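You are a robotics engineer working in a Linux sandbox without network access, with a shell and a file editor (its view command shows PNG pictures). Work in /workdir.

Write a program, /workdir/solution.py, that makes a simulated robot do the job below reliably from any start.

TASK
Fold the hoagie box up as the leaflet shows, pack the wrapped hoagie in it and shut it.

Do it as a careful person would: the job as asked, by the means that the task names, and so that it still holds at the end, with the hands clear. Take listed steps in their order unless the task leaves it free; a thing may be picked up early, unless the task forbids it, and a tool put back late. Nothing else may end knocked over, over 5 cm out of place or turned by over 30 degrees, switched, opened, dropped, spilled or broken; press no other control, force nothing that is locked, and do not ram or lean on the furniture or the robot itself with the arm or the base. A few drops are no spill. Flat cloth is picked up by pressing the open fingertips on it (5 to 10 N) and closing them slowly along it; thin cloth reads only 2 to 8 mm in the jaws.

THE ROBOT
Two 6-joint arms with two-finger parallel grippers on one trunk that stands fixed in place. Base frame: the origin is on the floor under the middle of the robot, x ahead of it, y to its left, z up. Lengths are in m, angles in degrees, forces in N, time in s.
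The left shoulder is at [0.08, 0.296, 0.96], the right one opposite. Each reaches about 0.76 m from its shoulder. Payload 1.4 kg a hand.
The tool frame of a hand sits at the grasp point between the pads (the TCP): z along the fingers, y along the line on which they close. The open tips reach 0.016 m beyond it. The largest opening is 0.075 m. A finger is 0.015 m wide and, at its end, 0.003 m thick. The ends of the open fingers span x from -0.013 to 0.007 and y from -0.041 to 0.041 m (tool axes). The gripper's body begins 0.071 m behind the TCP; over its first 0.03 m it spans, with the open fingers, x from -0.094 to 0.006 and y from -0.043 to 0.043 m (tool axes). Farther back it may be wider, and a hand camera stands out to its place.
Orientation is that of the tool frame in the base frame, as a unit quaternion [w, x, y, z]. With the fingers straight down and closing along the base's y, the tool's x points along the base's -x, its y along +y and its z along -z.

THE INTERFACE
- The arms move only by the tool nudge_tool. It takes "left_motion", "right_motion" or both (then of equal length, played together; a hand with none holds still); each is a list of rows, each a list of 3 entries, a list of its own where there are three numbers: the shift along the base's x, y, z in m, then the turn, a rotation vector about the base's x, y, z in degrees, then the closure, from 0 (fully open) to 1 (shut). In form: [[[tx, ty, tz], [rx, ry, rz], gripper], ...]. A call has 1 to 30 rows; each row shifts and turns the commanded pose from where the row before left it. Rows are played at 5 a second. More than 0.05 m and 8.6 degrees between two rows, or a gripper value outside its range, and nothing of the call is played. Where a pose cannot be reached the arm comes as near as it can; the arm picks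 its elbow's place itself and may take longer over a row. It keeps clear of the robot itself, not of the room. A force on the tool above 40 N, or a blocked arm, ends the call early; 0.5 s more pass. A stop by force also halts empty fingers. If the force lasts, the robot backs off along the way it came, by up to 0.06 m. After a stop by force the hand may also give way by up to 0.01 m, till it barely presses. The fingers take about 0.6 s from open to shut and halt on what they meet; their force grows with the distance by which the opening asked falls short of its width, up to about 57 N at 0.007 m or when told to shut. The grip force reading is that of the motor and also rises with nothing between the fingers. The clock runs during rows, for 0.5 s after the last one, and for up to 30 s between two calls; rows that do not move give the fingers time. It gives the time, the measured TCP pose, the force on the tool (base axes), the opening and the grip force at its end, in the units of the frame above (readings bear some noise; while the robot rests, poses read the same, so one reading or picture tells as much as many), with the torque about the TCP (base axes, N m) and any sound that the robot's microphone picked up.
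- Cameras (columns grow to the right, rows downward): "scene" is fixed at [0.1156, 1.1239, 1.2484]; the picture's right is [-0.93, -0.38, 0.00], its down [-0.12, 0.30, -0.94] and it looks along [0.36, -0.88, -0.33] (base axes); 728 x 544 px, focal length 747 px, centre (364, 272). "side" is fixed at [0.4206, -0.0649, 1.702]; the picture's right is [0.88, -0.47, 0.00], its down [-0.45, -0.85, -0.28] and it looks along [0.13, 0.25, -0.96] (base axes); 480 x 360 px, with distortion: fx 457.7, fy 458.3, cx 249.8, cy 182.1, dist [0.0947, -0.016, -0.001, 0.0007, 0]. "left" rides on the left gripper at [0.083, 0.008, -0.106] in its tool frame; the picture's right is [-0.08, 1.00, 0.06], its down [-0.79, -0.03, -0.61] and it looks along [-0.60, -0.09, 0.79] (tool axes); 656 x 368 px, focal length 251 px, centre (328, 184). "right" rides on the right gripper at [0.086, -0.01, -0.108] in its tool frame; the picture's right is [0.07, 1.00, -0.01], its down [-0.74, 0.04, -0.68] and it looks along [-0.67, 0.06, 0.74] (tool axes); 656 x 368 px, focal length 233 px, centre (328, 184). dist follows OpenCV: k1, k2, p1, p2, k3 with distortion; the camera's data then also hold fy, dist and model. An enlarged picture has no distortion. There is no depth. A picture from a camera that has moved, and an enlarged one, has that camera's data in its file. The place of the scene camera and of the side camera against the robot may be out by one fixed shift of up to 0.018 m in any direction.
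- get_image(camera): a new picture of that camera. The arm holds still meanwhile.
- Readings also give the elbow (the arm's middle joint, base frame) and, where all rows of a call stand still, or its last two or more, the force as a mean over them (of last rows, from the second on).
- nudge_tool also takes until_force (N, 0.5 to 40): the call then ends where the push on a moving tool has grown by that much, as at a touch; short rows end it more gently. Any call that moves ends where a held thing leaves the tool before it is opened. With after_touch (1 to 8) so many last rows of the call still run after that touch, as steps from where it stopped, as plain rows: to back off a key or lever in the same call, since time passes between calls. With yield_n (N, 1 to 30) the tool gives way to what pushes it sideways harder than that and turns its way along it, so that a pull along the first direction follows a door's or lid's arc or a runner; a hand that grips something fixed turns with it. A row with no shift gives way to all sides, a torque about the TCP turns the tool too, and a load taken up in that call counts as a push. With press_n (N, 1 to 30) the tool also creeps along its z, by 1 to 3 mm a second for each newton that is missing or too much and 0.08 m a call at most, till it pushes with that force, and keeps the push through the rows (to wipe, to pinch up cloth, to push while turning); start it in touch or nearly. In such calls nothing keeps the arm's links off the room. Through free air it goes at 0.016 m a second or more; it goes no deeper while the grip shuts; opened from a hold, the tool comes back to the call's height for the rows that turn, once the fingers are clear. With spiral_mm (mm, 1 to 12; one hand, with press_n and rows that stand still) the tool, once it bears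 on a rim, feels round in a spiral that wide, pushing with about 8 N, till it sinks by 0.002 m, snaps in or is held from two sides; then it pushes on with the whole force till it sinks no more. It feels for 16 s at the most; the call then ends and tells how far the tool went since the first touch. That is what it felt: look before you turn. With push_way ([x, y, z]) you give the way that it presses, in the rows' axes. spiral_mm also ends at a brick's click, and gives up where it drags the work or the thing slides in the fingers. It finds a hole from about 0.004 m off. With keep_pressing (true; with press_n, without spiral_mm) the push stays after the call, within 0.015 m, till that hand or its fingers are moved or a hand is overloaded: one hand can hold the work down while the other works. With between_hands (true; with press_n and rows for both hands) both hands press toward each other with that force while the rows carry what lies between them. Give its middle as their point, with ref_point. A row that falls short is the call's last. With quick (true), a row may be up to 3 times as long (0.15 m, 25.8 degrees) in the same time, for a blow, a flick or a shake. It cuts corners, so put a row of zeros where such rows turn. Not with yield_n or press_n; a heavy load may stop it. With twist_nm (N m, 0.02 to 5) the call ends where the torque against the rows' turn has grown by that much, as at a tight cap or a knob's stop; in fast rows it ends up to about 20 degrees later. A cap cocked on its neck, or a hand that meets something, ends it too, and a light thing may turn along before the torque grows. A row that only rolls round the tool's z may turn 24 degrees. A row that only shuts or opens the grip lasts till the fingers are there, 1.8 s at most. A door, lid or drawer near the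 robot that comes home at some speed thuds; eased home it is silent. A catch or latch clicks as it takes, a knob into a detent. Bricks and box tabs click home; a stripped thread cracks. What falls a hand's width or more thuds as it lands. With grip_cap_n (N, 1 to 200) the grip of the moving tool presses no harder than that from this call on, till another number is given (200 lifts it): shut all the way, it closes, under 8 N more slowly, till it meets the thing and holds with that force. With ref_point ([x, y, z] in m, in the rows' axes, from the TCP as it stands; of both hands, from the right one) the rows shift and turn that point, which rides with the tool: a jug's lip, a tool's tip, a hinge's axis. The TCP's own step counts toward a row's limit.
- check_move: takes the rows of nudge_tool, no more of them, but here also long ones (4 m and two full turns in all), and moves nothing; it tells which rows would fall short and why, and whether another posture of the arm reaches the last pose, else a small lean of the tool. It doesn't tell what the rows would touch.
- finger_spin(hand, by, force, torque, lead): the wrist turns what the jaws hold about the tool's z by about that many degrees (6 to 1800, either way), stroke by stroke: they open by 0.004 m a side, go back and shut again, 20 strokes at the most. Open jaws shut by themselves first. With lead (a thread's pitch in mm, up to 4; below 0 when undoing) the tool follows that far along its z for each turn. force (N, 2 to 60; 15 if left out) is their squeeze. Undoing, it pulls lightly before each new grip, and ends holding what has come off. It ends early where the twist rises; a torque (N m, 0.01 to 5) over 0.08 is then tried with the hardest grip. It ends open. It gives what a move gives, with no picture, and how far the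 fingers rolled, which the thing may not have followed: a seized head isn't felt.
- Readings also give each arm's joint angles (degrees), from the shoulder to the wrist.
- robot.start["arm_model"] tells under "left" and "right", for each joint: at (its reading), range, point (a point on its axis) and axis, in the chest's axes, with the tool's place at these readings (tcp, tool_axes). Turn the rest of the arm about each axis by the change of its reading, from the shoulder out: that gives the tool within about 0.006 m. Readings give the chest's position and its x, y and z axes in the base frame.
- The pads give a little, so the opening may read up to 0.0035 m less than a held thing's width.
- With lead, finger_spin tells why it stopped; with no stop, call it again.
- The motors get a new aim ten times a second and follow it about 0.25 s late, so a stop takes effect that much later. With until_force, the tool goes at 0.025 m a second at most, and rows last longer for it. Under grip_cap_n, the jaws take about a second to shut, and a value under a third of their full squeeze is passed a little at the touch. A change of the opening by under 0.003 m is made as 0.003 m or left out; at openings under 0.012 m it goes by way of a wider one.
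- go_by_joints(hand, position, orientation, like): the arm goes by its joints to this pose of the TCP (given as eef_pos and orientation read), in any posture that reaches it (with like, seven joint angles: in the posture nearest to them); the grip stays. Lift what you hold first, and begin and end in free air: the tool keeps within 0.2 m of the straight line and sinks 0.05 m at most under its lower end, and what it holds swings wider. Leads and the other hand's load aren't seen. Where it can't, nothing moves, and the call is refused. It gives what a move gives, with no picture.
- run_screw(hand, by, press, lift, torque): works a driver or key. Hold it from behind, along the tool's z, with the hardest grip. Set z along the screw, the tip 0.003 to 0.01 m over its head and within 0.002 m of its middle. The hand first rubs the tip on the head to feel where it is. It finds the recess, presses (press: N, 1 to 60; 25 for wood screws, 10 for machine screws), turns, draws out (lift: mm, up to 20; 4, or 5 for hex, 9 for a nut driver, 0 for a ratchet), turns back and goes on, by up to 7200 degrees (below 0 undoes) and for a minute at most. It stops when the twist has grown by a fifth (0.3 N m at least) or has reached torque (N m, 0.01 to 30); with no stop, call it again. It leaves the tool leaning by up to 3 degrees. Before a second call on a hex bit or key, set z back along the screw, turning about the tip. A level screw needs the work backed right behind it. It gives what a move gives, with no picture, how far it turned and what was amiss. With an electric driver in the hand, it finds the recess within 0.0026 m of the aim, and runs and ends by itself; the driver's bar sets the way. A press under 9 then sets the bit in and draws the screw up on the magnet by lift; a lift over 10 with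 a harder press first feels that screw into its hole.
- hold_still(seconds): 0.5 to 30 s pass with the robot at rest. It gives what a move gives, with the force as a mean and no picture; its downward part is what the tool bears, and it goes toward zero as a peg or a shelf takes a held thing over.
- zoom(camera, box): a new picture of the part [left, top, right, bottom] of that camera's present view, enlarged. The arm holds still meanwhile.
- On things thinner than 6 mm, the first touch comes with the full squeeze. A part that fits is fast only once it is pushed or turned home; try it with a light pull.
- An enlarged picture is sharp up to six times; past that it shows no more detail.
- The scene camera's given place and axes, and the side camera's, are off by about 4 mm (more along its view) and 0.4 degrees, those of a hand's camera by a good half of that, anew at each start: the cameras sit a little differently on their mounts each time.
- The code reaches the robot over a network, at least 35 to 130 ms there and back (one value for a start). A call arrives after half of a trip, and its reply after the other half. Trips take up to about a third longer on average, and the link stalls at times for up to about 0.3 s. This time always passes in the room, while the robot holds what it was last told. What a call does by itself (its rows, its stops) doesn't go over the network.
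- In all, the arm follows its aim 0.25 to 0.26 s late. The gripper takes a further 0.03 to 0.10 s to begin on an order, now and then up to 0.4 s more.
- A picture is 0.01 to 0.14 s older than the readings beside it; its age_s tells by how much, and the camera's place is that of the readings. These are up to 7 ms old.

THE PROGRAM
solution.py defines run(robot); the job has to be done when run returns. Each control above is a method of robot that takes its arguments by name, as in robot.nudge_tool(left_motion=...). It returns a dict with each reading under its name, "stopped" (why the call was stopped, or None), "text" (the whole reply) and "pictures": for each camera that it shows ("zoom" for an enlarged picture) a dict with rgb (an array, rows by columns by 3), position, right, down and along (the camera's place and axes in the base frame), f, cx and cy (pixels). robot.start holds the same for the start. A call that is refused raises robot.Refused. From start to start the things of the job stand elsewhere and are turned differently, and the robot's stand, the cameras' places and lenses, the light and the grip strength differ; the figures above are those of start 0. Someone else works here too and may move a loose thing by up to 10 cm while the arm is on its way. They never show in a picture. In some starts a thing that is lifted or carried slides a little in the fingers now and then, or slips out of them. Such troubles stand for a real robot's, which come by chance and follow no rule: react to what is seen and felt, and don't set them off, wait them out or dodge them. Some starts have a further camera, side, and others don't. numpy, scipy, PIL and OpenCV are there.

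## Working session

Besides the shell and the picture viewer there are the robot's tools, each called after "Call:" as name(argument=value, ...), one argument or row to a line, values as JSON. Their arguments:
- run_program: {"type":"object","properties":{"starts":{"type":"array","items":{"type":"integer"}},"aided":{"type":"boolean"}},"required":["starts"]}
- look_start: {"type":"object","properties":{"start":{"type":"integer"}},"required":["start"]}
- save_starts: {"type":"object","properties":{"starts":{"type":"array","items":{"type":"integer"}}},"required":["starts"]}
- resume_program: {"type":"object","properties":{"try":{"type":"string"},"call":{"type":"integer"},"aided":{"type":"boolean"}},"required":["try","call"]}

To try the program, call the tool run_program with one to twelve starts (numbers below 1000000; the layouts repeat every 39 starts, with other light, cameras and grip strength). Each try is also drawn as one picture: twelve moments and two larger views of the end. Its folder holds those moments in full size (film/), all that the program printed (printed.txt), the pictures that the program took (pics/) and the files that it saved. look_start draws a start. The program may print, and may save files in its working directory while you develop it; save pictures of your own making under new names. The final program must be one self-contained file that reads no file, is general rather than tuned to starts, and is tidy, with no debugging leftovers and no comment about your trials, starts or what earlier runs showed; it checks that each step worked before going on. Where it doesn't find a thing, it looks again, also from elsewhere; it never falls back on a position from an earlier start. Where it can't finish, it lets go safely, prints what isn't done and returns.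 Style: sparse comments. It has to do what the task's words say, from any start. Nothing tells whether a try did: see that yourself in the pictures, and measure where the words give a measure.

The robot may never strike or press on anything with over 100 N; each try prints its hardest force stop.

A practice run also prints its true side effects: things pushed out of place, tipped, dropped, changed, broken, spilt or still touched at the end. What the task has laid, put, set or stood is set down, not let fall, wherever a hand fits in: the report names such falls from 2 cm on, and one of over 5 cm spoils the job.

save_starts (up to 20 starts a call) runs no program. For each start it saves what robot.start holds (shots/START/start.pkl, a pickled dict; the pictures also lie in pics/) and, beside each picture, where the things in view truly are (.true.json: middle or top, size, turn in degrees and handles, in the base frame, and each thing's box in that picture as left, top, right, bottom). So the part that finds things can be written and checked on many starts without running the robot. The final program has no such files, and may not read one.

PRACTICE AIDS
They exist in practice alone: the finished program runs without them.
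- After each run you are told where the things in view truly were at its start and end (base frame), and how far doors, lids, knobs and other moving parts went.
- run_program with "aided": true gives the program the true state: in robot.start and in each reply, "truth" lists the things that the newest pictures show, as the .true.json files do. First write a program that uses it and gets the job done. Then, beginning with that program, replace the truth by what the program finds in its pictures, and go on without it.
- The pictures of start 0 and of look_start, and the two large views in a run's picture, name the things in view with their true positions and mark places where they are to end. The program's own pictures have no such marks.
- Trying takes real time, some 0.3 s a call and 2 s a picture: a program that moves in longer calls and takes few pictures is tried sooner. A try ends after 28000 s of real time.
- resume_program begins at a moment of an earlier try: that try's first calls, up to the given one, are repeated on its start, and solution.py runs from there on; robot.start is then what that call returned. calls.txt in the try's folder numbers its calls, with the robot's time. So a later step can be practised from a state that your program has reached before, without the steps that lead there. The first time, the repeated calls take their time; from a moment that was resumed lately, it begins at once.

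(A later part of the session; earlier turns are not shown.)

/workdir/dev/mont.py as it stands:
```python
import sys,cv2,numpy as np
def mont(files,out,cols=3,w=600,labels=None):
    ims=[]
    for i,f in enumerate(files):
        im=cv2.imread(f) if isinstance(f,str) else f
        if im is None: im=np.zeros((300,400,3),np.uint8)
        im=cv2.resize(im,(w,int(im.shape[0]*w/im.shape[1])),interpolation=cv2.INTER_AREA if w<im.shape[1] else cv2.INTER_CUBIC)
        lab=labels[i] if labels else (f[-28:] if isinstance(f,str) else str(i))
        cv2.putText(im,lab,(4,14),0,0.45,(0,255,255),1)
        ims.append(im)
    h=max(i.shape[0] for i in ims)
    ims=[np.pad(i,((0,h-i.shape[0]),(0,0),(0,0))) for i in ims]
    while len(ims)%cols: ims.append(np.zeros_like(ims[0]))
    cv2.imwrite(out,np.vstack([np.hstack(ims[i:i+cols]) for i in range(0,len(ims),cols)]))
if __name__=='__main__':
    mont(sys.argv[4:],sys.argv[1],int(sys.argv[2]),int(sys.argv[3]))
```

```bash
cd /workdir && sed -n 330,700p src/e_job.py
```

```text
    if (abs(rig.mean[[0, 1, 5]] - spot) > (15, 20, 5)).any():
        lifted = shifted(holding(rig, s, 0), (0, 0, 3))
        rig.go(s, lifted)
        rig.reach(s, rig.over(s, spot, lifted), step=15)
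        rig.go(s, rig.over(s, spot, holding(rig, s)), step=10)
        rig.look({**moved_to(spot), 'front': (88, 4)})
    else:
        rig.go(s, holding(rig, s), step=10)
        rig.look({'front': (88, 4)})


def leave_front(rig, s, rest):
    rig.go(s, *(holding(rig, s, n, a) for n, a in ((3, 88), (2, 44 + rest / 2), (0, rest))), step=15)
    rig.grip(s, 34)
    rig.go(s, backed(rig.at(s), 60))
    rig.watch(s)
    rig.look({'front': (rest, 6)})


# ---------------------------------------------------------------- the ears and the side walls

def fold_ear(rig, s, name):
    w = 1 if name == 'back ear' else -1
    first, then = (hand(-25, -45, 60), hand(-42, -45, 60)) if w > 0 else [hand(8, -20, 90)] * 2

    def at(inward, out, R, push=(0, 0), z=32):
        return Pose(vec(w * (52.5 - inward), 112.4 + out, z), R, 0, (-w * push[0], push[1], 0))

    for attempt in range(4):
        if rig[name, s] > 70:
            return
        if w > 0:
            rig.go(s, Pose((-20, 210, 110), hand(-10, -40, 50)), at(30, 95, first, z=70), at(-42, 85, first), at(-48, 32, first))
        else:
            rig.go(s, at(-22, 60, first, z=90), at(-22, 34, first))
        rig.reach(s, at(0, 30, first, (2.5, 0)), at(25, 28, then, (2.5, -.5)))
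        rig.trim[s] /= 2
        rig.reach(s, at(24, 0, then, (0, -3)))
        rig.reach(s, at(24, -20 - 3 * attempt, then, (-1, -2.5)))
        rig.wait(3)
        rig.go(s, at(28, 0, then, (0, -1)), at(28, 22, then), backed(at(28, 25, then), 70), step=15)
        rig.watch(s)
        rig.look({(name, s): (80, 12)})
    if rig[name, s] < 62:
        raise Failed(f'the {HAND[s]} {name} does not stay in')


def flatten_wing(rig, s):
    """The wing by which the blank was carried would stand in the way of the side wall."""
    def grip(bend, gap=0):
        pose = turned(Pose(vec(172.5, 132.8, 1.5), Ry(90) @ hand(0, -45, 90), gap), (0, 104.8, 1.5), Rx(bend))
        return rig.on(s, 'lid', pose)

    for attempt in range(3):
        bend = rig['wing', s]
        if bend < 8:
            return
        rig.go(s, Pose((-10, 185, 135), hand(-15, -35, 90)), backed(grip(bend, 52), 50))
        rig.reach(s, grip(bend, 52), step=20, rounds=2)
        if rig.pinch(s):
            rig.go(s, grip(5), grip(-14 - 6 * attempt))
            rig.wait(2)
            rig.go(s, grip(-4))
        rig.grip(s, 52)
        rig.go(s, backed(rig.at(s), 50), Pose((-20, 195, 140), hand(-10, -30, 60)))
        rig.watch(s)
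        rig.look({('wing', s): (0, 12), 'lid': (None, 5)})


def spoke(angle):
    return vec(0, *cs(angle))


def side_grip(angle, gap=0, moment=0):
    R = Rx(angle - 90) @ hand(np.interp(angle, (20, 70), (0, -30)), 0, 0)
    return Pose(vec(-20, 115.7, 1.5) + 106 * spoke(angle), R, gap, spoke(angle + 90) * moment / 106)


def side_push(outer, inner=0, moment=150):
    """One jaw behind the inner wall. As that rolls over, the jaws open so that the other stays behind the outer wall."""
    tip = (vec(-15, 115.7, 1.5) + 61.1 * spoke(outer) + 6.7 * spoke(outer + min(inner, 90))
           + 40 * spoke(outer + inner) - 4 * spoke(outer + inner + 90))
    R = hand(np.interp(outer, (20, 60), (0, -32)), -np.interp(outer + inner, (30, 90, 180, 270), (58, 42, 18, 0)), 0)
    gap = np.clip((np.interp(inner, (110, 150), (128, 120)) - tip[1]) / R[1, 1], 0, 75) if inner else 0
    return Pose(tip + R[:, 1] * gap / 2, R, gap, spoke(outer + inner + 90) * moment / (40 if inner else 108))


def start_side_wall(rig, s):
    """Raise this end of the box, pinch the side wall's end and bend it, so that it stays off the table."""
    R = Rz(12) @ Rx(36 - 90) @ DOWN
    end = Pose(vec(-20, 220, 1.5), DOWN)
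    for roll in (7, 10, 13):
        rig.move({s: [Pose((-20, 250, 100), R, 52)] * (roll == 7) + [Pose((-30, 285, 45), R, 52)], -s: [holding(rig, -s, -1, 88, roll, 4)]})
        rig.look({'roll': (s * (roll - 2), 3), 'pitch': (3, 3), 'z': (2.5 * roll, 8)})
        tip = rig.on(s, ('inner', s), end).p
        if tip[2] > 28:
            break
    rig.reach(s, Pose(vec(tip[0], tip[1] + 8, max(tip[2] - 4, 28)), R, 52), Pose(tip + (0, 0, 3), R, 52), step=15, rounds=2)
    if rig.pinch(s):
        rig.move({s: [side_grip(30, 0, 150)], -s: [holding(rig, -s, 3)]}, step=8)
        rig.go(-s, holding(rig, -s), step=10)
        rig.go(s, side_grip(50, 0, 150), side_grip(75, 0, 150), step=15)
        rig.wait(2)
        rig.go(s, side_grip(45))
        rig.grip(s, 45)
        rig.go(s, backed(side_grip(45, 45), 45))
        rig.look({('outer', s): (33, 10), ('top', s): (3, 6), ('inner', s): (3, 6)})
    else:
        rig.move({s: [Pose((-30, 285, 55), R, 52)], -s: [holding(rig, -s, 0, 88, roll), holding(rig, -s)]}, step=12)
        rig.look()


def roll_side_wall(rig, s):
    """Sweep the outer wall up, roll the inner wall over the ears and stroke it down until its tabs click."""
    start = min(rig['outer', s] - 16, 30)
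    under = side_push(max(start, 10), 0, 0)
    rig.go(s, shifted(under, (0, 45, 10)), under)
    rig.go(s, *(side_push(a) for a in (35, 50, 65, 80, 90)), step=15)
    rig.go(s, *(side_push(90, a) for a in (20, 45, 70, 90, 110, 130, 155)), step=12)
    rig.heard = ''
    for gap in (10, 8.5, 11.5):
        jaws = Pose(vec(-12, 112, 28), hand(-27, 0, 0), gap)
        rig.go(s, jaws)
        for down, push in ((8, 6), (16, 8)):
            if 'click' not in rig.heard:
                rig.go(s, pushing(shifted(jaws, (0, 0, -down)), 0, 0, -push), step=6)
        if 'click' in rig.heard:
            break
    rig.go(s, shifted(jaws, (0, 0, -6)))
    rig.grip(s, 38)
    rig.go(s, gaping(shifted(jaws, (-8, 0, 62)), 38))
    rig.watch(s)
    shape = (90, 80, 100, 90, 90) if 'click' in rig.heard else (51, 45, 61, 85, 85)
    spread = 2 if 'click' in rig.heard else 12
    rig.look({(name, s): (a, spread) for name, a in zip(('outer', 'top', 'inner', 'front ear', 'back ear'), shape)})
    return 'click' in rig.heard and rig['outer', s] > 80


def fold_side_wall(rig, s):
    for _ in range(6):
        if rig['outer', s] < 18:
            start_side_wall(rig, s)
        elif roll_side_wall(rig, s):
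            return
    raise Failed(f'the {HAND[s]} side wall did not click home')


def fold_ears(rig, s):
    for name in ('front ear', 'back ear'):
        fold_ear(rig, s, name)
    flatten_wing(rig, s)


# ---------------------------------------------------------------- packing

def pack(rig):
    spot = seek_hoagie(rig)
    for _ in range(5):
        if hoagie_grasp(rig, spot).p[0] < -21:
            spot = park_hoagie(rig, spot)
            continue
        grasp = take_hoagie(rig, spot)

        def carried(u, v, z, yaw=90):
            return shifted(turned(grasp, (0, 0, 0), Rz(-yaw)), (u, v, z))

        rig.reach(-1, shifted(rig.at(-1), (0, 0, 14)), step=8)
        rig.reach(-1, carried(110, 250, 14, 45), carried(-3, 235, 14), step=20, rounds=2)
        rig.reach(-1, carried(-3, 225, 76), step=20, rounds=2)
        rig.reach(-1, carried(-3, 0, 76), step=20)
        rig.reach(-1, carried(0, 0, 40))
        rig.reach(-1, carried(2, 0, 3), rounds=2)
        leave_hoagie(rig, 66)
        rig.watch(-1)
        rig.look()
        return
    raise Failed('the hoagie could not be put in the box')


# ---------------------------------------------------------------- the lid

def lid_turned(pose, angle):
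    return turned(pose, (52.5, 0, 62.6), Ry(-angle))


def wing_pinch(bend, gap=0):
    pose = Pose(vec(52.5, 130.8, 118.6), hand(0, -52, -90), gap)
    return lid_turned(turned(pose, (52.5, 104.8, 0), Rz(bend)), -5)


def wing_jaws(v, before, gap, push=(0, 0)):
    """Jaws from the side around lid and wing, the front one so far before the lid."""
    return Pose(vec(57.5 - before + gap / 2, v, 112), hand(3, -55, -90), gap, (-push[0], -push[1], 0))


def fold_wing(rig, s, other):
    """Bend the wing, then squeeze it flat on the lid, while the other hand holds the lid at this pose."""
    rig.go(s, *(pushing(wing_pinch(a), 0, 0, -2) for a in (30, 60, 90, 110, 125)), step=12)
    rig.wait(3)
    rig.go(s, wing_pinch(100), wing_pinch(75))
    rig.grip(s, 30)
    rig.go(s, backed(wing_pinch(75, 30), 45), Pose((10, 165, 135), wing_pinch(45).R, 30), wing_jaws(160, 32, 60))
    rig.look({('wing', s): (70, 10), 'lid': (-5, 4), 'z': (0, 2), 'pitch': (0, 2)})
    rig.go(s, wing_jaws(128, 32, 60))
    rig.move({s: [wing_jaws(108, 32, 60, (.5, 4)), wing_jaws(86, 28, 60, (-1, 3))], -s: [pushing(other, 0, -2.5, -1)]}, 10)
    rig.move({s: [wing_jaws(82, 20, 36, (0, 2))], -s: [pushing(other, 0, -1.5, -1)]}, 5)
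    rig.move({s: [wing_jaws(82, 8, 10)], -s: [other]}, 5)


def fold_wings(rig):
    rig.move({s: [Pose((20, 230, 150), hand(-10, -40, -70), 60), backed(wing_pinch(0, 60), 50)] for s in HAND})
    rig.steer({s: [wing_pinch(0, 60)] for s in HAND}, 20, 2)
    if not all([rig.pinch(s) for s in HAND]):
        raise Failed('the wings could not be pinched')
    fold_wing(rig, 1, wing_pinch(0))
    rig.mean[IX['wing', 1]] = 167
    fold_wing(rig, -1, wing_jaws(82, 8, 10))
    rig.wait(4)
    rig.move({s: [wing_jaws(82, 28, 50)] for s in HAND})
    rig.move({s: [wing_jaws(125, 28, 50), wing_jaws(170, 28, 50)] for s in HAND}, 15)
    rig.watch(1, -1)
    rig.look({('wing', 1): (97, 10), ('wing', -1): (97, 10), 'lid': (-10, 5)})


def tuck_pinch(lid, tuck, gap=0, along=32, v=20):
    pose = Pose(vec(52.5, v, 164.1 + along), hand(0, -55, -90), gap)
    return lid_turned(turned(pose, (52.5, 0, 164.1), Ry(-tuck)), lid)


def fold_tuck(rig):
    for _ in range(3):
        if rig['tuck'] > 38:
            return
        grip = tuck_pinch(rig['lid'] + 1.45 * (rig['back'] - 90), rig['tuck'], 52)
        rig.go(-1, Pose((40, 190, 230), hand(0, -55, -90), 52), backed(grip, 70))
        rig.reach(-1, grip, step=20, rounds=2)
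        if rig.pinch(-1):
            rig.go(-1, *(pushing(tuck_pinch(-3, a), 1, 0, -4) for a in (35, 60, 82)), step=12)
            rig.wait(3)
            rig.go(-1, tuck_pinch(-5, 45))
        rig.grip(-1, 30)
        rig.go(-1, backed(rig.at(-1), 60))
        rig.look({'tuck': (46, 12), 'lid': (None, 5)})
    if rig['tuck'] < 30:
        raise Failed('the tuck flap does not stay folded')


def lid_press(angle, moment=0, gap=4, v=0):
    c, s = cs(angle)
    return Pose(vec(52.5 - 74 * s + gap * c, v, 62.6 + 74 * c + .6 * gap * s), hand(0, -30, -90), 0, vec(-c, 0, -s) * moment / 74)


def tuck_press(lid, tuck, moment=0, lid_moment=0, gap=4, along=40):
    """A fingertip on the tuck flap that gives these moments about the flap's crease and about the lid's."""
    c, s = cs(lid + tuck)
    normal, push = vec(-c, 0, -s), moment / along
    drag = (push * (along + 101.5 * cs(tuck)[0]) - lid_moment) / (101.5 * cs(tuck)[1])
    R = hand(np.interp(lid + tuck, (60, 160), (-18, -45)), -22, -90)
    return Pose(tuck_pinch(lid, tuck, 0, along, 0).p - gap * normal, R, 0, normal * push + vec(s, 0, -c) * drag)


def shut(rig):
    """The right hand draws the lid over by the tuck flap and steers that in; the left presses the lid home."""
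    lid, tuck = rig['lid'] + 1.4 * (rig['back'] - 90), rig['tuck']
    near = tuck_press(lid, tuck, gap=15)
    rig.go(-1, shifted(near, (-15, 20, 25)), near)
    rig.reach(-1, tuck_press(lid, tuck), tuck_press(10, tuck + 3, 60, 200), tuck_press(24, tuck + 8, 100, 300), rounds=2)
    rig.reach(-1, tuck_press(27, 72, 220, 300), rounds=2)
    rig.reach(-1, tuck_press(29, 108, 300, 300), rounds=2)
    rig.look({'lid': (31, 6), 'tuck': (112, 8)})
    rig.go(1, lid_press(30, 0, 30, 150), lid_press(30, 0, 30), lid_press(30))
    rig.trim[-1] *= 0
    for lid, tuck in ((34, 118), (44, 118), (54, 118), (66, 112)):
        rig.steer({1: [lid_press(lid, 300)], -1: [tuck_press(lid, tuck, 230, 50)]}, 6, 2, 15)
    rig.look({'lid': (66, 5), 'tuck': (107, 6)})
    rig.move({1: [lid_press(74, 400)], -1: [tuck_press(67, 100, gap=25, along=25)]}, 8)
    rig.watch(-1)
    rig.go(1, lid_press(82, 500), lid_press(90, 800), step=6)
    rig.wait(12)
    rig.go(1, lid_press(90), lid_press(90, 0, 100, 120))
    rig.watch(1)
    rig.look({'lid': (90, 5), 'tuck': (89, 3)})


STEPS = [('finding the box', survey),
         ('moving the hoagie aside', clear_the_way),
         ('picking up the blank', take_blank),
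         ('bending the back wall', start_back_wall),
         ('folding the back wall', fold_back_wall),
         ('folding the front wall', take_front, -1),
         ('folding the left ears', fold_ears, 1),
         ('changing hands', leave_front, -1, 50),
         ('holding the front wall', take_front, 1),
         ('folding the right ears', fold_ears, -1),
         ('folding the right side wall', fold_side_wall, -1),
         ('changing hands', leave_front, 1, 88),
         ('holding the front wall', take_front, -1),
         ('folding the left side wall', fold_side_wall, 1),
         ('letting go of the box', leave_front, -1, 88),
         ('packing the hoagie', pack),
         ('folding the wings', fold_wings),
         ('folding the tuck flap', fold_tuck),
         ('shutting the lid', shut)]
```

```bash
cd /workdir && cat dev/harness.py dev/build.py
```

```text
# ======== development harness
import pickle, traceback, sys, base64, zlib, time
from scipy.optimize import least_squares
np.set_printoptions(formatter={'float_kind': lambda x: '%.0f' % x}, linewidth=220)
LOG = open('log.txt', 'w')
def log(*a): print(*a, file=LOG, flush=True)
TN = {'front': ('front wall', 'F', (-52.5, 0), (-82.9, 0)), 'back': ('back wall', 'B', (52.5, 0), (83.1, 0)), 'lid': ('lid', 'L', (113.6, 0), (164.5, 0)), 'tuck': ('tuck flap', 'T', (215.1, 0), (242.3, 0))}
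for s_, h_ in HAND.items():
    for k_, n_, c_, a_, b_ in (('front ear', 'front ear', 'fe', (-83.9, 112.4), (-81.6, 135.5)), ('back ear', 'back ear', 'be', (83.9, 112.4), (81.6, 135.5)), ('wing', 'lid wing', 'w', (162.5, 104.8), (164.3, 127)),
                               ('outer', 'outer wall', 'o', (0, 115.7), (0, 146.4)), ('top', 'wall top', 't', (0, 176.8), (0, 180.3)), ('inner', 'inner wall', 'i', (0, 183.5), (0, 213.6))):
        TN[k_, s_] = (h_ + ' ' + n_, h_[0] + c_, (a_[0], a_[1] * s_), (b_[0], b_[1] * s_))
SHORT = ['x', 'y', 'z', 'roll', 'pit', 'yaw'] + [TN[k][1] for k in KEYS[6:]]
D = {'truth': {}, 'gauge': None, 'last': np.zeros(N_BOX), 'looks': [], 'cp': {}, 'calls': 0, 'step': 0}

class Spy:
    def __init__(s, robot): s.r = robot; s.start = robot.start; s.Refused = robot.Refused
    def __getattr__(s, k):
        def f(**a):
            r = getattr(s.r, k)(**a)
            if r.get('pictures'): D['truth'].update({t['name'].replace('hoagie box ', ''): t for t in r.get('truth', [])})
            if r.get('stopped'): log('    STOP', where(), r['stopped'][:75])
            for q in r:
                if 'out of reach' in q: log('    SHORT', where(), q[:5], r[q][-80:])
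            if r.get('heard'): log('    HEARD', where(), r['heard'])
            if k == 'nudge_tool': D.setdefault('trace', []).append((D['step'], where(), {q: v for q, v in r.items() if q not in ('text', 'pictures')}, D['rig'].mean.copy(), D['rig'].table))
            return r
        return f

def where():
    st = [f for f in traceback.extract_stack() if JOB0 < f.lineno < JOB1]
    return f'{st[-1].name}:{st[-1].lineno - JOB0}' if st else ''

def true_state(T, guess):
    x = guess.copy(); K = [k for k in TN if TN[k][0] in T]
    if not K: return None
    for k in K: x[IX[k]] = T[TN[k][0]]['now']
    idx = np.array([list(PANELS).index(k) for k in K for _ in (0, 1)]); P = np.array([(*TN[k][j], 1.5) for k in K for j in (2, 3)])
    Q = np.array([T[TN[k][0]][j] for k in K for j in ('pivot', 'centre')]) * 1000
    free = list(range(6)) + [IX[k] for k in TN if k not in K]
    def res(p):
        y = x.copy(); y[free] = p
        return np.r_[(place(panel_frames(y), idx, P) - Q).ravel(), (p - x[free]) * .01]
    x[free] = least_squares(res, x[free]).x
    return x

def gauged(t):
    a, b = D['gauge']; t = t.copy(); t[:3] = b[:3] + Rz(b[5] - a[5]) @ (t[:3] - a[:3]); t[5] += b[5] - a[5]
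    return t

def pack_view(v):
    return {**{k: a for k, a in vars(v).items() if k in ('name', 'f', 'centre', 'side', 'carrier', 'mount', 'spheres', 'radii')},
            'jpg': cv2.imencode('.jpg', v.rgb[..., ::-1], [cv2.IMWRITE_JPEG_QUALITY, 96, cv2.IMWRITE_JPEG_SAMPLING_FACTOR, cv2.IMWRITE_JPEG_SAMPLING_FACTOR_444])[1]}

def dump(rec):
    with open('looks.pkl', 'ab') as f: pickle.dump(rec, f)

_settle, _hoagie = Rig.settle, find_hoagie
def settle(self, mean, cov, *a):
    rec = dict(kind='box', step=D['step'], where=where(), t=self.reading['t'], mean=mean.copy(), cov=cov.copy(), before=self.mean.copy(), flat=self.flat, table=self.table, views=[pack_view(v) for v in self.views], extra=a)
    t0 = time.process_time(); err = None
    try: out = _settle(self, mean, cov, *a)
    except Failed as e: out, err = None, e
    t0 = time.process_time() - t0
    t = true_state(D['truth'], mean[:N_BOX]); D['truth'] = {}; x = self.mean[:N_BOX].copy(); o = ''
    if t is not None:
        if self.flat and (D['gauge'] is None or np.linalg.norm((gauged(t) - x)[:3]) < 10): D['gauge'] = t, x
        t = gauged(t); e = x - t
        o = ' ERR ' + ' '.join(f'{n}{v:+.0f}' for n, v, lim in zip(SHORT, e, [2.5, 2.5, 2.5, 1.5, 2, 1.5] + [4] * 4 + [7] * 12) if abs(v) > lim)
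        o = o if len(o) > 5 else ''
        if USE_TRUTH and not self.flat: self.mean[:N_BOX] = t; o = o if SHOW_ERR else ''
    rec.update(truth=t, est=x); dump(rec); D['n'] = D.get('n', -1) + 1
    y = (x if t is None else t).copy(); y[2] -= self.table; ch = abs(y - D['last']) > 2.5; D['last'][ch] = y[ch]
    if ch.any() or o: log(f"  #{D['n']} {self.reading['t']:.0f}s {where()}", ' '.join(f'{n}={v:.0f}' for n, v, c in zip(SHORT, y, ch) if c) + o)
    if t is not None and y[2] < -40: raise Failed('fell')
    if err and not USE_TRUTH: raise err
    return True if USE_TRUTH and not self.flat else out
Rig.settle = settle

def find_hoagie(views, box, z, *a):
    f = _hoagie(views, box, z, *a); h = D['truth'].get('wrapped hoagie'); D['truth'] = {}; t = None
    if h and D['gauge']: t = gauged(np.r_[np.array(h['centre']) * 1000, 0, 0, h['yaw']])
    dump(dict(kind='hoagie', step=D['step'], where=where(), box=box.copy(), z=z, extra=a, mean=D['rig'].mean.copy(), views=[pack_view(v) for v in views], truth=t, est=f)); D['n'] = D.get('n', -1) + 1
    log(f"  #{D['n']} hoagie", None if f is None else np.r_[f[0][:2], f[1]], '' if t is None else f"tilt {h['tilt']} true {t}" if f is None else f"err {np.r_[f[0] - t[:3], (f[1] - t[5] + 90) % 180 - 90]}")
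    return f

def run(robot):
    spy = Spy(robot); first = 0
    if RESUME:
        first, state, D['gauge'] = pickle.loads(zlib.decompress(base64.b64decode(RESUME)))
        rig = Rig.__new__(Rig); vars(rig).update(state, robot=spy, reading=robot.start, views=[])
    else: rig = Rig(spy)
    D['rig'] = rig; result = 'ALL DONE'
    try:
        for i, (name, step, *args) in enumerate(STEPS):
            if i < first: continue
            state = {k: v for k, v in vars(rig).items() if k not in ('robot', 'views', 'reading')}; state['scene'] = dict(rig.scene, rgb=np.zeros(np.shape(rig.scene['rgb']), np.uint8))
            D['cp'][i] = rig.reading['t'], base64.b64encode(zlib.compress(pickle.dumps((i, state, D['gauge'])))); D['step'] = i
            if i > LAST: result = 'stopped as asked'; break
            log(f'[{i}] {name}'); step(rig, *args)
    except Failed as e: result = f'FAILED [{i}] {e}'
    except Exception: result = f'CRASH [{i}] ' + traceback.format_exc()[-600:]
    log(result, f"{rig.reading['t']:.0f}s"); pickle.dump(D['cp'], open('cp.pkl', 'wb')); pickle.dump(D.get('trace'), open('trace.pkl', 'wb'))
"""build.py [truth=1] [err=0] [last=N] [run=NNN_startK step=I]"""
import sys,pickle,re,glob
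A=dict(a.split('=') for a in sys.argv[1:]); rd=lambda f:open('/workdir/'+f).read()
def source(A):
    head=''.join(rd('src/'+f) for f in ('a_geo.py','b_arm.py','c_vis.py','d_rig.py')); job=rd('src/e_job.py'); res=None
    if 'run' in A:
        d=glob.glob(f"/workdir/runs/{A['run']}")[0]; t,res=pickle.load(open(d+'/cp.pkl','rb'))[int(A['step'])]
        L=open(d+'/calls.txt').read().splitlines(); print(d.split('/')[-1],t,[l[:60] for l in L if any(abs(float(x)-t)<.3 for x in re.findall(r'(\d+\.\d+) s',l))])
    n=head.count('\n')
    return head+job+f"\nJOB0, JOB1, USE_TRUTH, SHOW_ERR, LAST, RESUME = {n}, {n+job.count(chr(10))}, {A.get('truth',0)}, {A.get('err',0)}, {A.get('last',99)}, {res!r}\n"+rd('dev/harness.py')
if __name__=='__main__': s=source(A); compile(s,'s','exec'); open('/workdir/solution.py','w').write(s)
```

```bash
cd /workdir && cat dev/dry2.py dev/last.sh dev/pv.sh && python3 dev/dry2.py 10 29 35 8 2>&1 | tail -80
```

```text
"""dry2.py layouts...: runs the job on a make-believe robot, reports bent orientations and near collisions"""
import sys,os,pickle,traceback; sys.path.insert(0,'/workdir/dev'); os.chdir('/tmp'); args=sys.argv[1:]; sys.argv=sys.argv[:1]
import model as M, numpy as np, build
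from scipy.spatial import cKDTree
exec(compile(build.source({}),'s','exec')); LAY=pickle.load(open('/workdir/dev/layouts.pkl','rb')); _loaded=loaded; W={}
def warn(k,v):
    k=(D['step'],where(),k)
    if k not in W or v<W[k][0]: W[k]=(v,n)
def loaded(s,tip,R,f):
    p,Q=_loaded(s,tip,R,f); a=np.linalg.norm(rotvec(reachable(s,p,Q)@Q.T))
    if a>3: warn('LR'[s<0]+' loadbend',-a)
    return tip,R
_cmd=Rig.command
def command(self,s,pose):
    o=_cmd(self,s,pose); _,ax,m=self.frame(s); a=np.linalg.norm(rotvec(o[1]@(ax@pose.R@m).T))
    if a>5 and D['step']: warn('LR'[s<0]+' bend',-a)
    return o
Rig.command=command
class Fake:
    def __init__(s): s.P={1:(vec(300,200,980),DOWN),-1:(vec(300,-150,980),DOWN)}; s.g={1:0,-1:0}; s.t=0; s.start=dict(s.rd(),pictures={'scene':None})
    def rd(s):
        r={'t':s.t,'stopped':None,'heard':'click' if 'roll_side' in where() else None}
        for k,h in HAND.items():
            q=Rotation.from_matrix(s.P[k][1]).as_quat(); r.update({h+'_eef_pos':s.P[k][0]/1000,h+'_orientation':[q[3],*q[:3]],h+'_opening':max(.075*(1-s.g[k]),.045 if 'hoagie' in where() or 'pack' in where() else .002),h+'_gripper_force':5,h+'_contact_force':[0,0,0]})
        return r
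    def hold_still(s,seconds): s.t+=seconds; return s.rd()
    def nudge_tool(s,left_motion=None,right_motion=None,**kw):
        ms={k:m for k,m in ((1,left_motion),(-1,right_motion)) if m}; s.t+=.6; N=len(left_motion or right_motion)
        for i in range(N):
            s.t+=.2
            for k,m in ms.items():
                d,a,g=m[i]; assert np.linalg.norm(d)<=.05 and np.linalg.norm(a)<=8.6
                s.P[k]=(s.P[k][0]+1000*np.array(d),rot(a)@s.P[k][1]); s.g[k]=g
            if (N-1-i)%2: continue
            H={k:M.hand(p+16*R[:,2],R,s.g[k]) for k,(p,R) in s.P.items()}; fr=panel_frames(rig.mean[:N_BOX]); T={({'L':'Lid'}.get(nm,nm)):(R,t) for nm,R,t in zip(['base']+SHORT[6:],*fr)}
            for k in ms:
                c='LR'[k<0]; p,R=s.P[k]; q=M.ik(k,p+16*R[:,2],R)
                if not q['pts']: warn(c+' REACH',515-q['L']); continue
                if abs(q['j'][4])>70: warn(c+' j5',-abs(q['j'][4]))
                if q['j'][2]>168: warn(c+' j3',-q['j'][2])
                A=M.arm(q['pts'],20); d=(np.hypot(np.maximum(A[:,0]-150,0),np.maximum(A[:,2]-893,0))-A[:,3]).min()
                if d<15: warn(c+' arm/stand',d)
                for part,P in H[k].items():
                    P=P[::4]; d=np.hypot(np.maximum(P[:,0]-150,0),np.maximum(P[:,2]-893,0)).min()
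                    if d<15: warn(f'{c} {part}/stand',d)
                    Q=P if part[0]!='f' else P[np.linalg.norm(P-p,axis=1)>50]
                    if Q[:,2].min()-rig.table<5: warn(f'{c} {part}/table',Q[:,2].min()-rig.table)
                    if part[0]!='f':
                        for pn in ('Lid','T','lw','rw','F','B','lo','ro','li','ri'):
                            d=M.pdist(P,pn,T).min()
                            if d<4: warn(f'{c} {part}/{pn}',d)
            a,b=[np.vstack(list(H[k].values())) for k in H]; d=cKDTree(a[::4]).query(b[::9],distance_upper_bound=30)[0].min()
            if d<18: warn('hands',d)
        return s.rd()
def look(self,expected=(),*a,**k):
    for k,(v,_) in {'z':(0,0),'roll':(0,0),'pitch':(0,0),**dict(expected)}.items():
        if v is not None: self.mean[IX[k]]=v+self.table*(k=='z')
Rig.look=look
def find_blank(rig): rig.mean[[0,1,2,5]]=LAY[n][1]; rig.table=rig.mean[2]
def find_edge(rig): rig.edge=LAY[n][0]
def see_hoagie(rig,about=None,*a,**k):
    global HO
    if sys._getframe(1).f_code.co_name not in ('seek_hoagie','take_hoagie'): HO=np.array(about)
    return HO
for n in map(int,args):
    f=Fake(); rig=Rig(f); HO=LAY[n][2][[0,1,3]]
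    for i,(name,step,*a) in enumerate(STEPS): D['step']=i; step(rig,*a)
    print(n,'time',int(f.t))
import itertools
for k,g in itertools.groupby(sorted(W),key=lambda k:k[:2]): print(*k,' '.join(f'[{q[2]} {W[q][0]:.0f} @{W[q][1]}]' for q in g))
#!/bin/bash
d=$(ls -d /workdir/runs/*|tail -1); echo $d; cat $d/log.txt 2>/dev/null || find $d -name log.txt -exec cat {} \; ; ls $d/pics | grep png | grep -v ^000 | tr '\n' ' '; date
#!/bin/bash
# pv.sh cols width [glob]: montage of last run's pictures
d=${RUN:-$(ls -d /workdir/runs/*|tail -1)}
python3 - "$d" "$@" <<'P'
import sys,glob,cv2,numpy as np
sys.path.insert(0,'/workdir/dev')
from mont import mont
d=sys.argv[1]; cols=int(sys.argv[2]); w=int(sys.argv[3]); pats=sys.argv[4:] or ['*zoom']
fs=[f for p in pats for f in sorted(glob.glob(f'{d}/pics/{p}.png'))]
mont([(255*(cv2.imread(f)/255.)**0.75).astype(np.uint8) for f in fs],'/workdir/view/m.png',cols,w,[f.split('/')[-1][:-4] for f in fs])
P
10 time 422
29 time 427
35 time 426
8 time 431
0 survey:38 [L j3 -168 @29]
2 drag:148 [R bend -20 @35]
2 drag:152 [R bend -19 @35]
2 drag:153 [R bend -19 @35]
2 drag:159 [R bend -7 @35]
2 take_blank:195 [R body/stand 0 @29] [R f+/stand 0 @29] [R f-/stand 0 @29]
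2 take_blank:196 [R body/stand 0 @29] [R f+/stand 0 @29] [R f-/stand 0 @29]
2 take_blank:199 [R body/stand 0 @29] [R f+/stand 0 @29] [R f-/stand 0 @29]
2 take_blank:205 [R body/stand 4 @29] [R f+/stand 0 @29] [R f-/stand 0 @29]
3 start_back_wall:242 [R arm/stand 8 @29] [R body/stand 9 @29]
3 start_back_wall:243 [R arm/stand 3 @29] [R body/stand 9 @29]
4 fold_back_wall:263 [L bend -13 @35] [L body/lw 2 @29]
4 fold_back_wall:266 [L bend -12 @35] [L body/lw 0 @35]
4 fold_back_wall:267 [L bend -5 @35] [L body/Lid 1 @35] [L body/lw 0 @10]
4 fold_back_wall:269 [L body/lw 0 @10]
4 fold_back_wall:273 [L bend -9 @35] [L body/Lid 2 @35] [L body/lw 0 @10]
4 fold_back_wall:279 [R arm/stand 10 @29] [R body/stand 9 @29]
5 take_front:301 [R body/stand 0 @29] [R f+/stand 0 @29]
5 take_front:310 [R body/stand 0 @29] [R f+/stand 3 @29]
5 take_front:311 [R arm/stand 3 @29] [R body/stand 9 @29]
5 take_front:312 [R arm/stand 3 @29] [R body/stand 9 @29]
6 flatten_wing:387 [L bend -12 @10]
6 flatten_wing:388 [L bend -18 @10]
6 flatten_wing:390 [L bend -6 @35]
6 fold_ear:367 [L body/lw 4 @35]
6 fold_ear:368 [L body/lw 3 @35]
6 fold_ear:370 [L body/lw 0 @29]
8 take_front:311 [L arm/stand 10 @10]
15 leave_hoagie:110 [R cam/ro 1 @35]
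15 pack:501 [R cam/ro 1 @35]
18 shut:606 [hands 2 @29]
```

```bash
cd /workdir && python3 -c "
import pickle,numpy as np
L=pickle.load(open('dev/layouts.pkl','rb'))
for n in sorted(L,key=lambda n:L[n][0][0]): print(n,np.round(L[n][0]),np.round(L[n][1]),np.round(L[n][2]),end=' | ')
"; ls shots/29 shots/29/pics; cat dev/mont.py; python3 -c "
import sys; sys.path.insert(0,'/workdir/dev')
from mont import mont
import cv2
fs=['shots/29/pics/000_scene.png','shots/38/pics/000_scene.png','shots/21/pics/000_scene.png','shots/12/pics/000_scene.png']
mont([cv2.imread(f) for f in fs],'view/m.png',2,700,['29','38','21','12'])"
```

```text
29 [163.   0.] [301. 204. 736.   1.] [553. -54. 766.  15.] | 38 [172.   0.] [340. 121. 741. -17.] [ 497. -157.  770.   -9.] | 21 [190.   6.] [349.  76. 729.   8.] [ 535. -188.  757.  -20.] | 12 [201.  -6.] [344.  43. 732.  13.] [ 515. -209.  757.   11.] | 33 [213.   0.] [361. 152. 738. -10.] [555. -97. 770. -27.] | 27 [215.  -4.] [380. 136. 736. -14.] [ 544. -124.  768.  -41.] | 7 [229.  -4.] [401.  92. 736.  13.] [ 566. -234.  765.   12.] | 14 [247.   6.] [397. 146. 737.  12.] [574. -94. 767.  10.] | 19 [250.   6.] [369. 120. 735.  20.] [613. -93. 766.   7.] | 16 [253.  -0.] [370. 147. 732.   7.] [571. -91. 759.  -8.] | 31 [253.   6.] [374. 259. 730. -14.] [568.  33. 760.  15.] | 32 [253.  -4.] [394. 118. 733. -10.] [ 595. -178.  762.  -37.] | 34 [253.  -0.] [407. 215. 738. -21.] [ 611. -110.  770.  -11.] | 1 [257.  -6.] [385. 117. 734.  -1.] [ 555. -118.  762.  -33.] | 28 [263.   1.] [435.  95. 742.   1.] [ 617. -135.  771.   13.] | 37 [264.   0.] [401. 182. 735. -21.] [575. -94. 767.   4.] | 3 [266.   4.] [409. 115. 739. -18.] [ 565. -128.  767.   49.] | 11 [271.  -4.] [398.  25. 726. -23.] [ 602. -233.  753.  -24.] | 36 [272.   4.] [401. 181.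 730. -17.] [609. -48. 759.  33.] | 17 [276.  -7.] [457.  68. 735.  -9.] [ 529. -231.  767.  -20.] | 5 [278.   4.] [410.  54. 728.  13.] [ 610. -220.  754.   -4.] | 13 [286.   1.] [398. 207. 733.  -6.] [634. -41. 765.   8.] | 24 [287.   1.] [430. 239. 732.  -7.] [584.  -5. 760.  -1.] | 10 [289.   6.] [440.  95. 727.  -2.] [ 616. -139.  753.  -10.] | 23 [294.   4.] [388. 139. 736.  19.] [ 651. -110.  768.  -40.] | 9 [303.   4.] [411. 236. 730. -15.] [598.   8. 758.  -7.] | 26 [304.   5.] [454. 251. 736.  15.] [669.  35. 763.  28.] | 4 [305.   5.] [460. 196. 739.  38.] [648. -74. 768. -18.] | 2 [306.  -1.] [472.  94. 735.   1.] [ 637. -142.  767.   20.] | 30 [309.  -4.] [414.  42. 732.  -9.] [ 602. -192.  760.  -12.] | 25 [311.  -2.] [437. 145. 731.  -1.] [618. -92. 758. -17.] | 20 [314.   5.] [458.  80. 733.  -8.] [ 659. -160.  764.   31.] | 8 [318.   7.] [446. 309. 730. -35.] [677.   5. 757.  -2.] | 6 [327.  -2.] [477.  13. 729.  -7.] [ 642. -208.  754.  -35.] | 22 [338.  -2.] [464.  52. 743.   1.] [ 680. -133.  771.   28.] | 0 [341.   7.] [451. 101. 732.  15.] [699. -92. 762. -18.] | 18 [359.   6.] [436. 172. 742.   9.] [689. -21. 769.   2.] | 15 [365.   2.] [482. 207. 734.  18.] [723.  -4. 766.  -5.] | 35 [380.   4.] [497. 235. 729.   3.] [702. -79. 754. -12.] | shots/29:
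pics
start.pkl

shots/29/pics:
000_left.json
000_left.png
000_left.true.json
000_right.json
000_right.png
000_right.true.json
000_scene.json
000_scene.png
000_scene.true.json
000_side.json
000_side.png
000_side.true.json
import sys,cv2,numpy as np
def mont(files,out,cols=3,w=600,labels=None):
    ims=[]
    for i,f in enumerate(files):
        im=cv2.imread(f) if isinstance(f,str) else f
        if im is None: im=np.zeros((300,400,3),np.uint8)
        im=cv2.resize(im,(w,int(im.shape[0]*w/im.shape[1])),interpolation=cv2.INTER_AREA if w<im.shape[1] else cv2.INTER_CUBIC)
        lab=labels[i] if labels else (f[-28:] if isinstance(f,str) else str(i))
        cv2.putText(im,lab,(4,14),0,0.45,(0,255,255),1)
        ims.append(im)
    h=max(i.shape[0] for i in ims)
    ims=[np.pad(i,((0,h-i.shape[0]),(0,0),(0,0))) for i in ims]
    while len(ims)%cols: ims.append(np.zeros_like(ims[0]))
    cv2.imwrite(out,np.vstack([np.hstack(ims[i:i+cols]) for i in range(0,len(ims),cols)]))
if __name__=='__main__':
    mont(sys.argv[4:],sys.argv[1],int(sys.argv[2]),int(sys.argv[3]))
```

View /workdir/view/m.png

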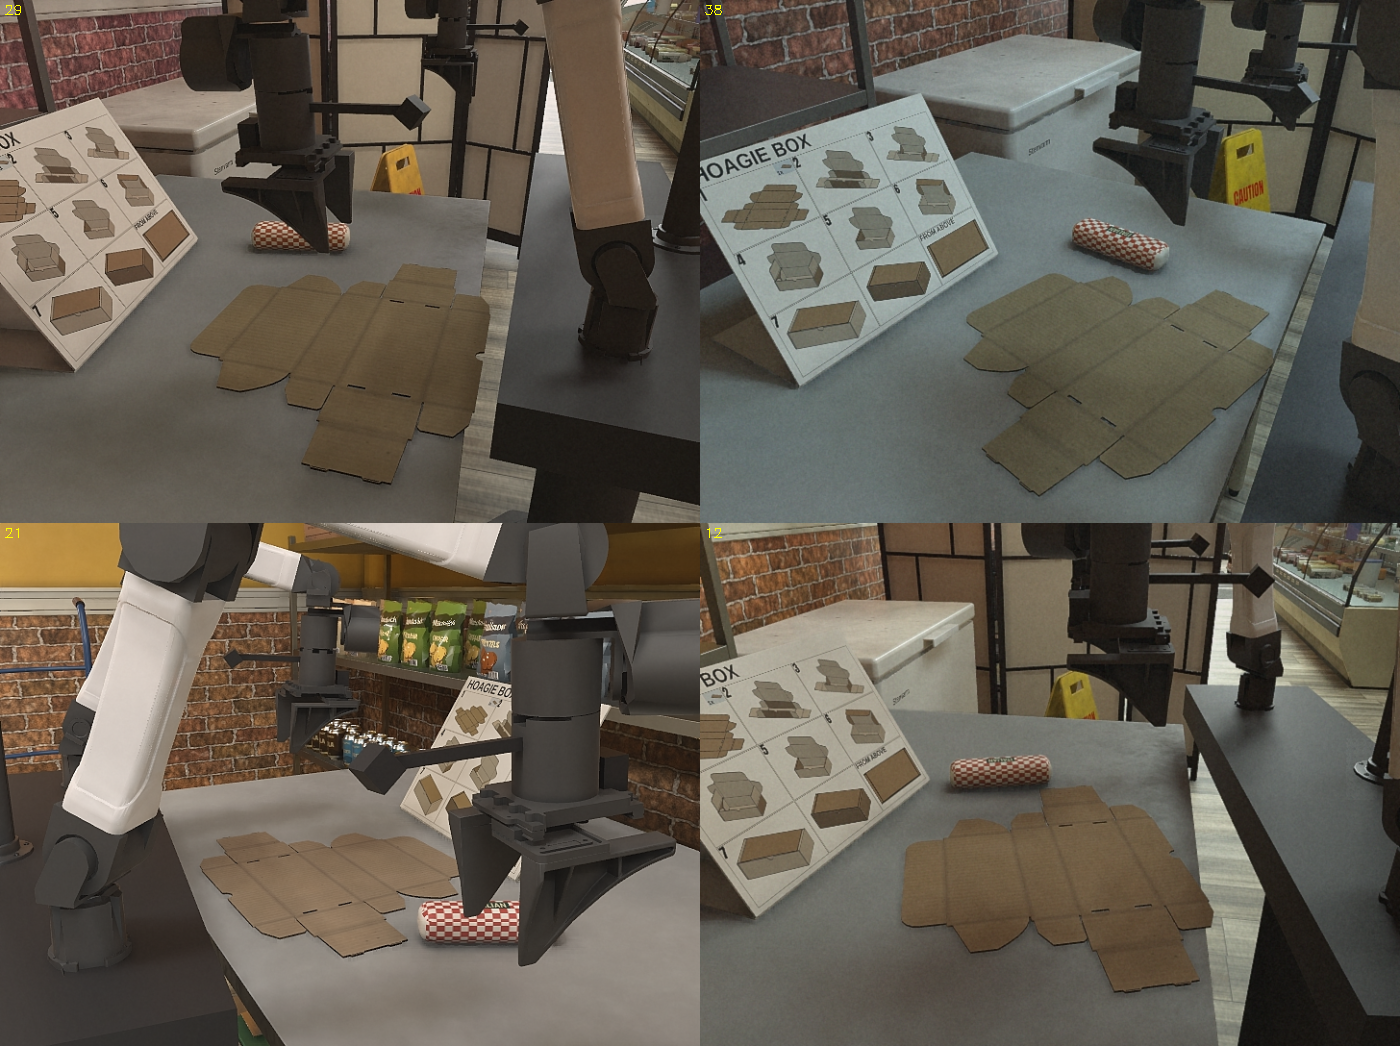

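```bash
cd /workdir && sed -i 's/np.maximum(A\[:,2\]-893,0)/np.maximum(abs(A[:,2]-865)-28,0)/; s/np.maximum(P\[:,2\]-893,0)/np.maximum(abs(P[:,2]-865)-28,0)/' dev/dry2.py && python3 dev/dry2.py 29 38 2>&1 | grep stand; python3 dev/build.py truth=1 err=1
```

```text
2 take_blank:195 [R body/stand 0 @29] [R f+/stand 8 @29]
2 take_blank:196 [R body/stand 0 @29]
2 take_blank:199 [R body/stand 4 @38]
2 take_blank:205 [R body/stand 4 @29] [R f+/stand 7 @29]
3 start_back_wall:242 [R arm/stand 8 @29] [R body/stand 9 @29]
3 start_back_wall:243 [R arm/stand 3 @29] [R body/stand 9 @29]
4 fold_back_wall:279 [R arm/stand 10 @29] [R body/stand 9 @29]
5 take_front:301 [R body/stand 0 @29] [R f+/stand 0 @29]
5 take_front:310 [R body/stand 0 @29] [R f+/stand 3 @29]
5 take_front:311 [R arm/stand 3 @29] [R body/stand 9 @29]
5 take_front:312 [R arm/stand 3 @29] [R body/stand 9 @29]
```

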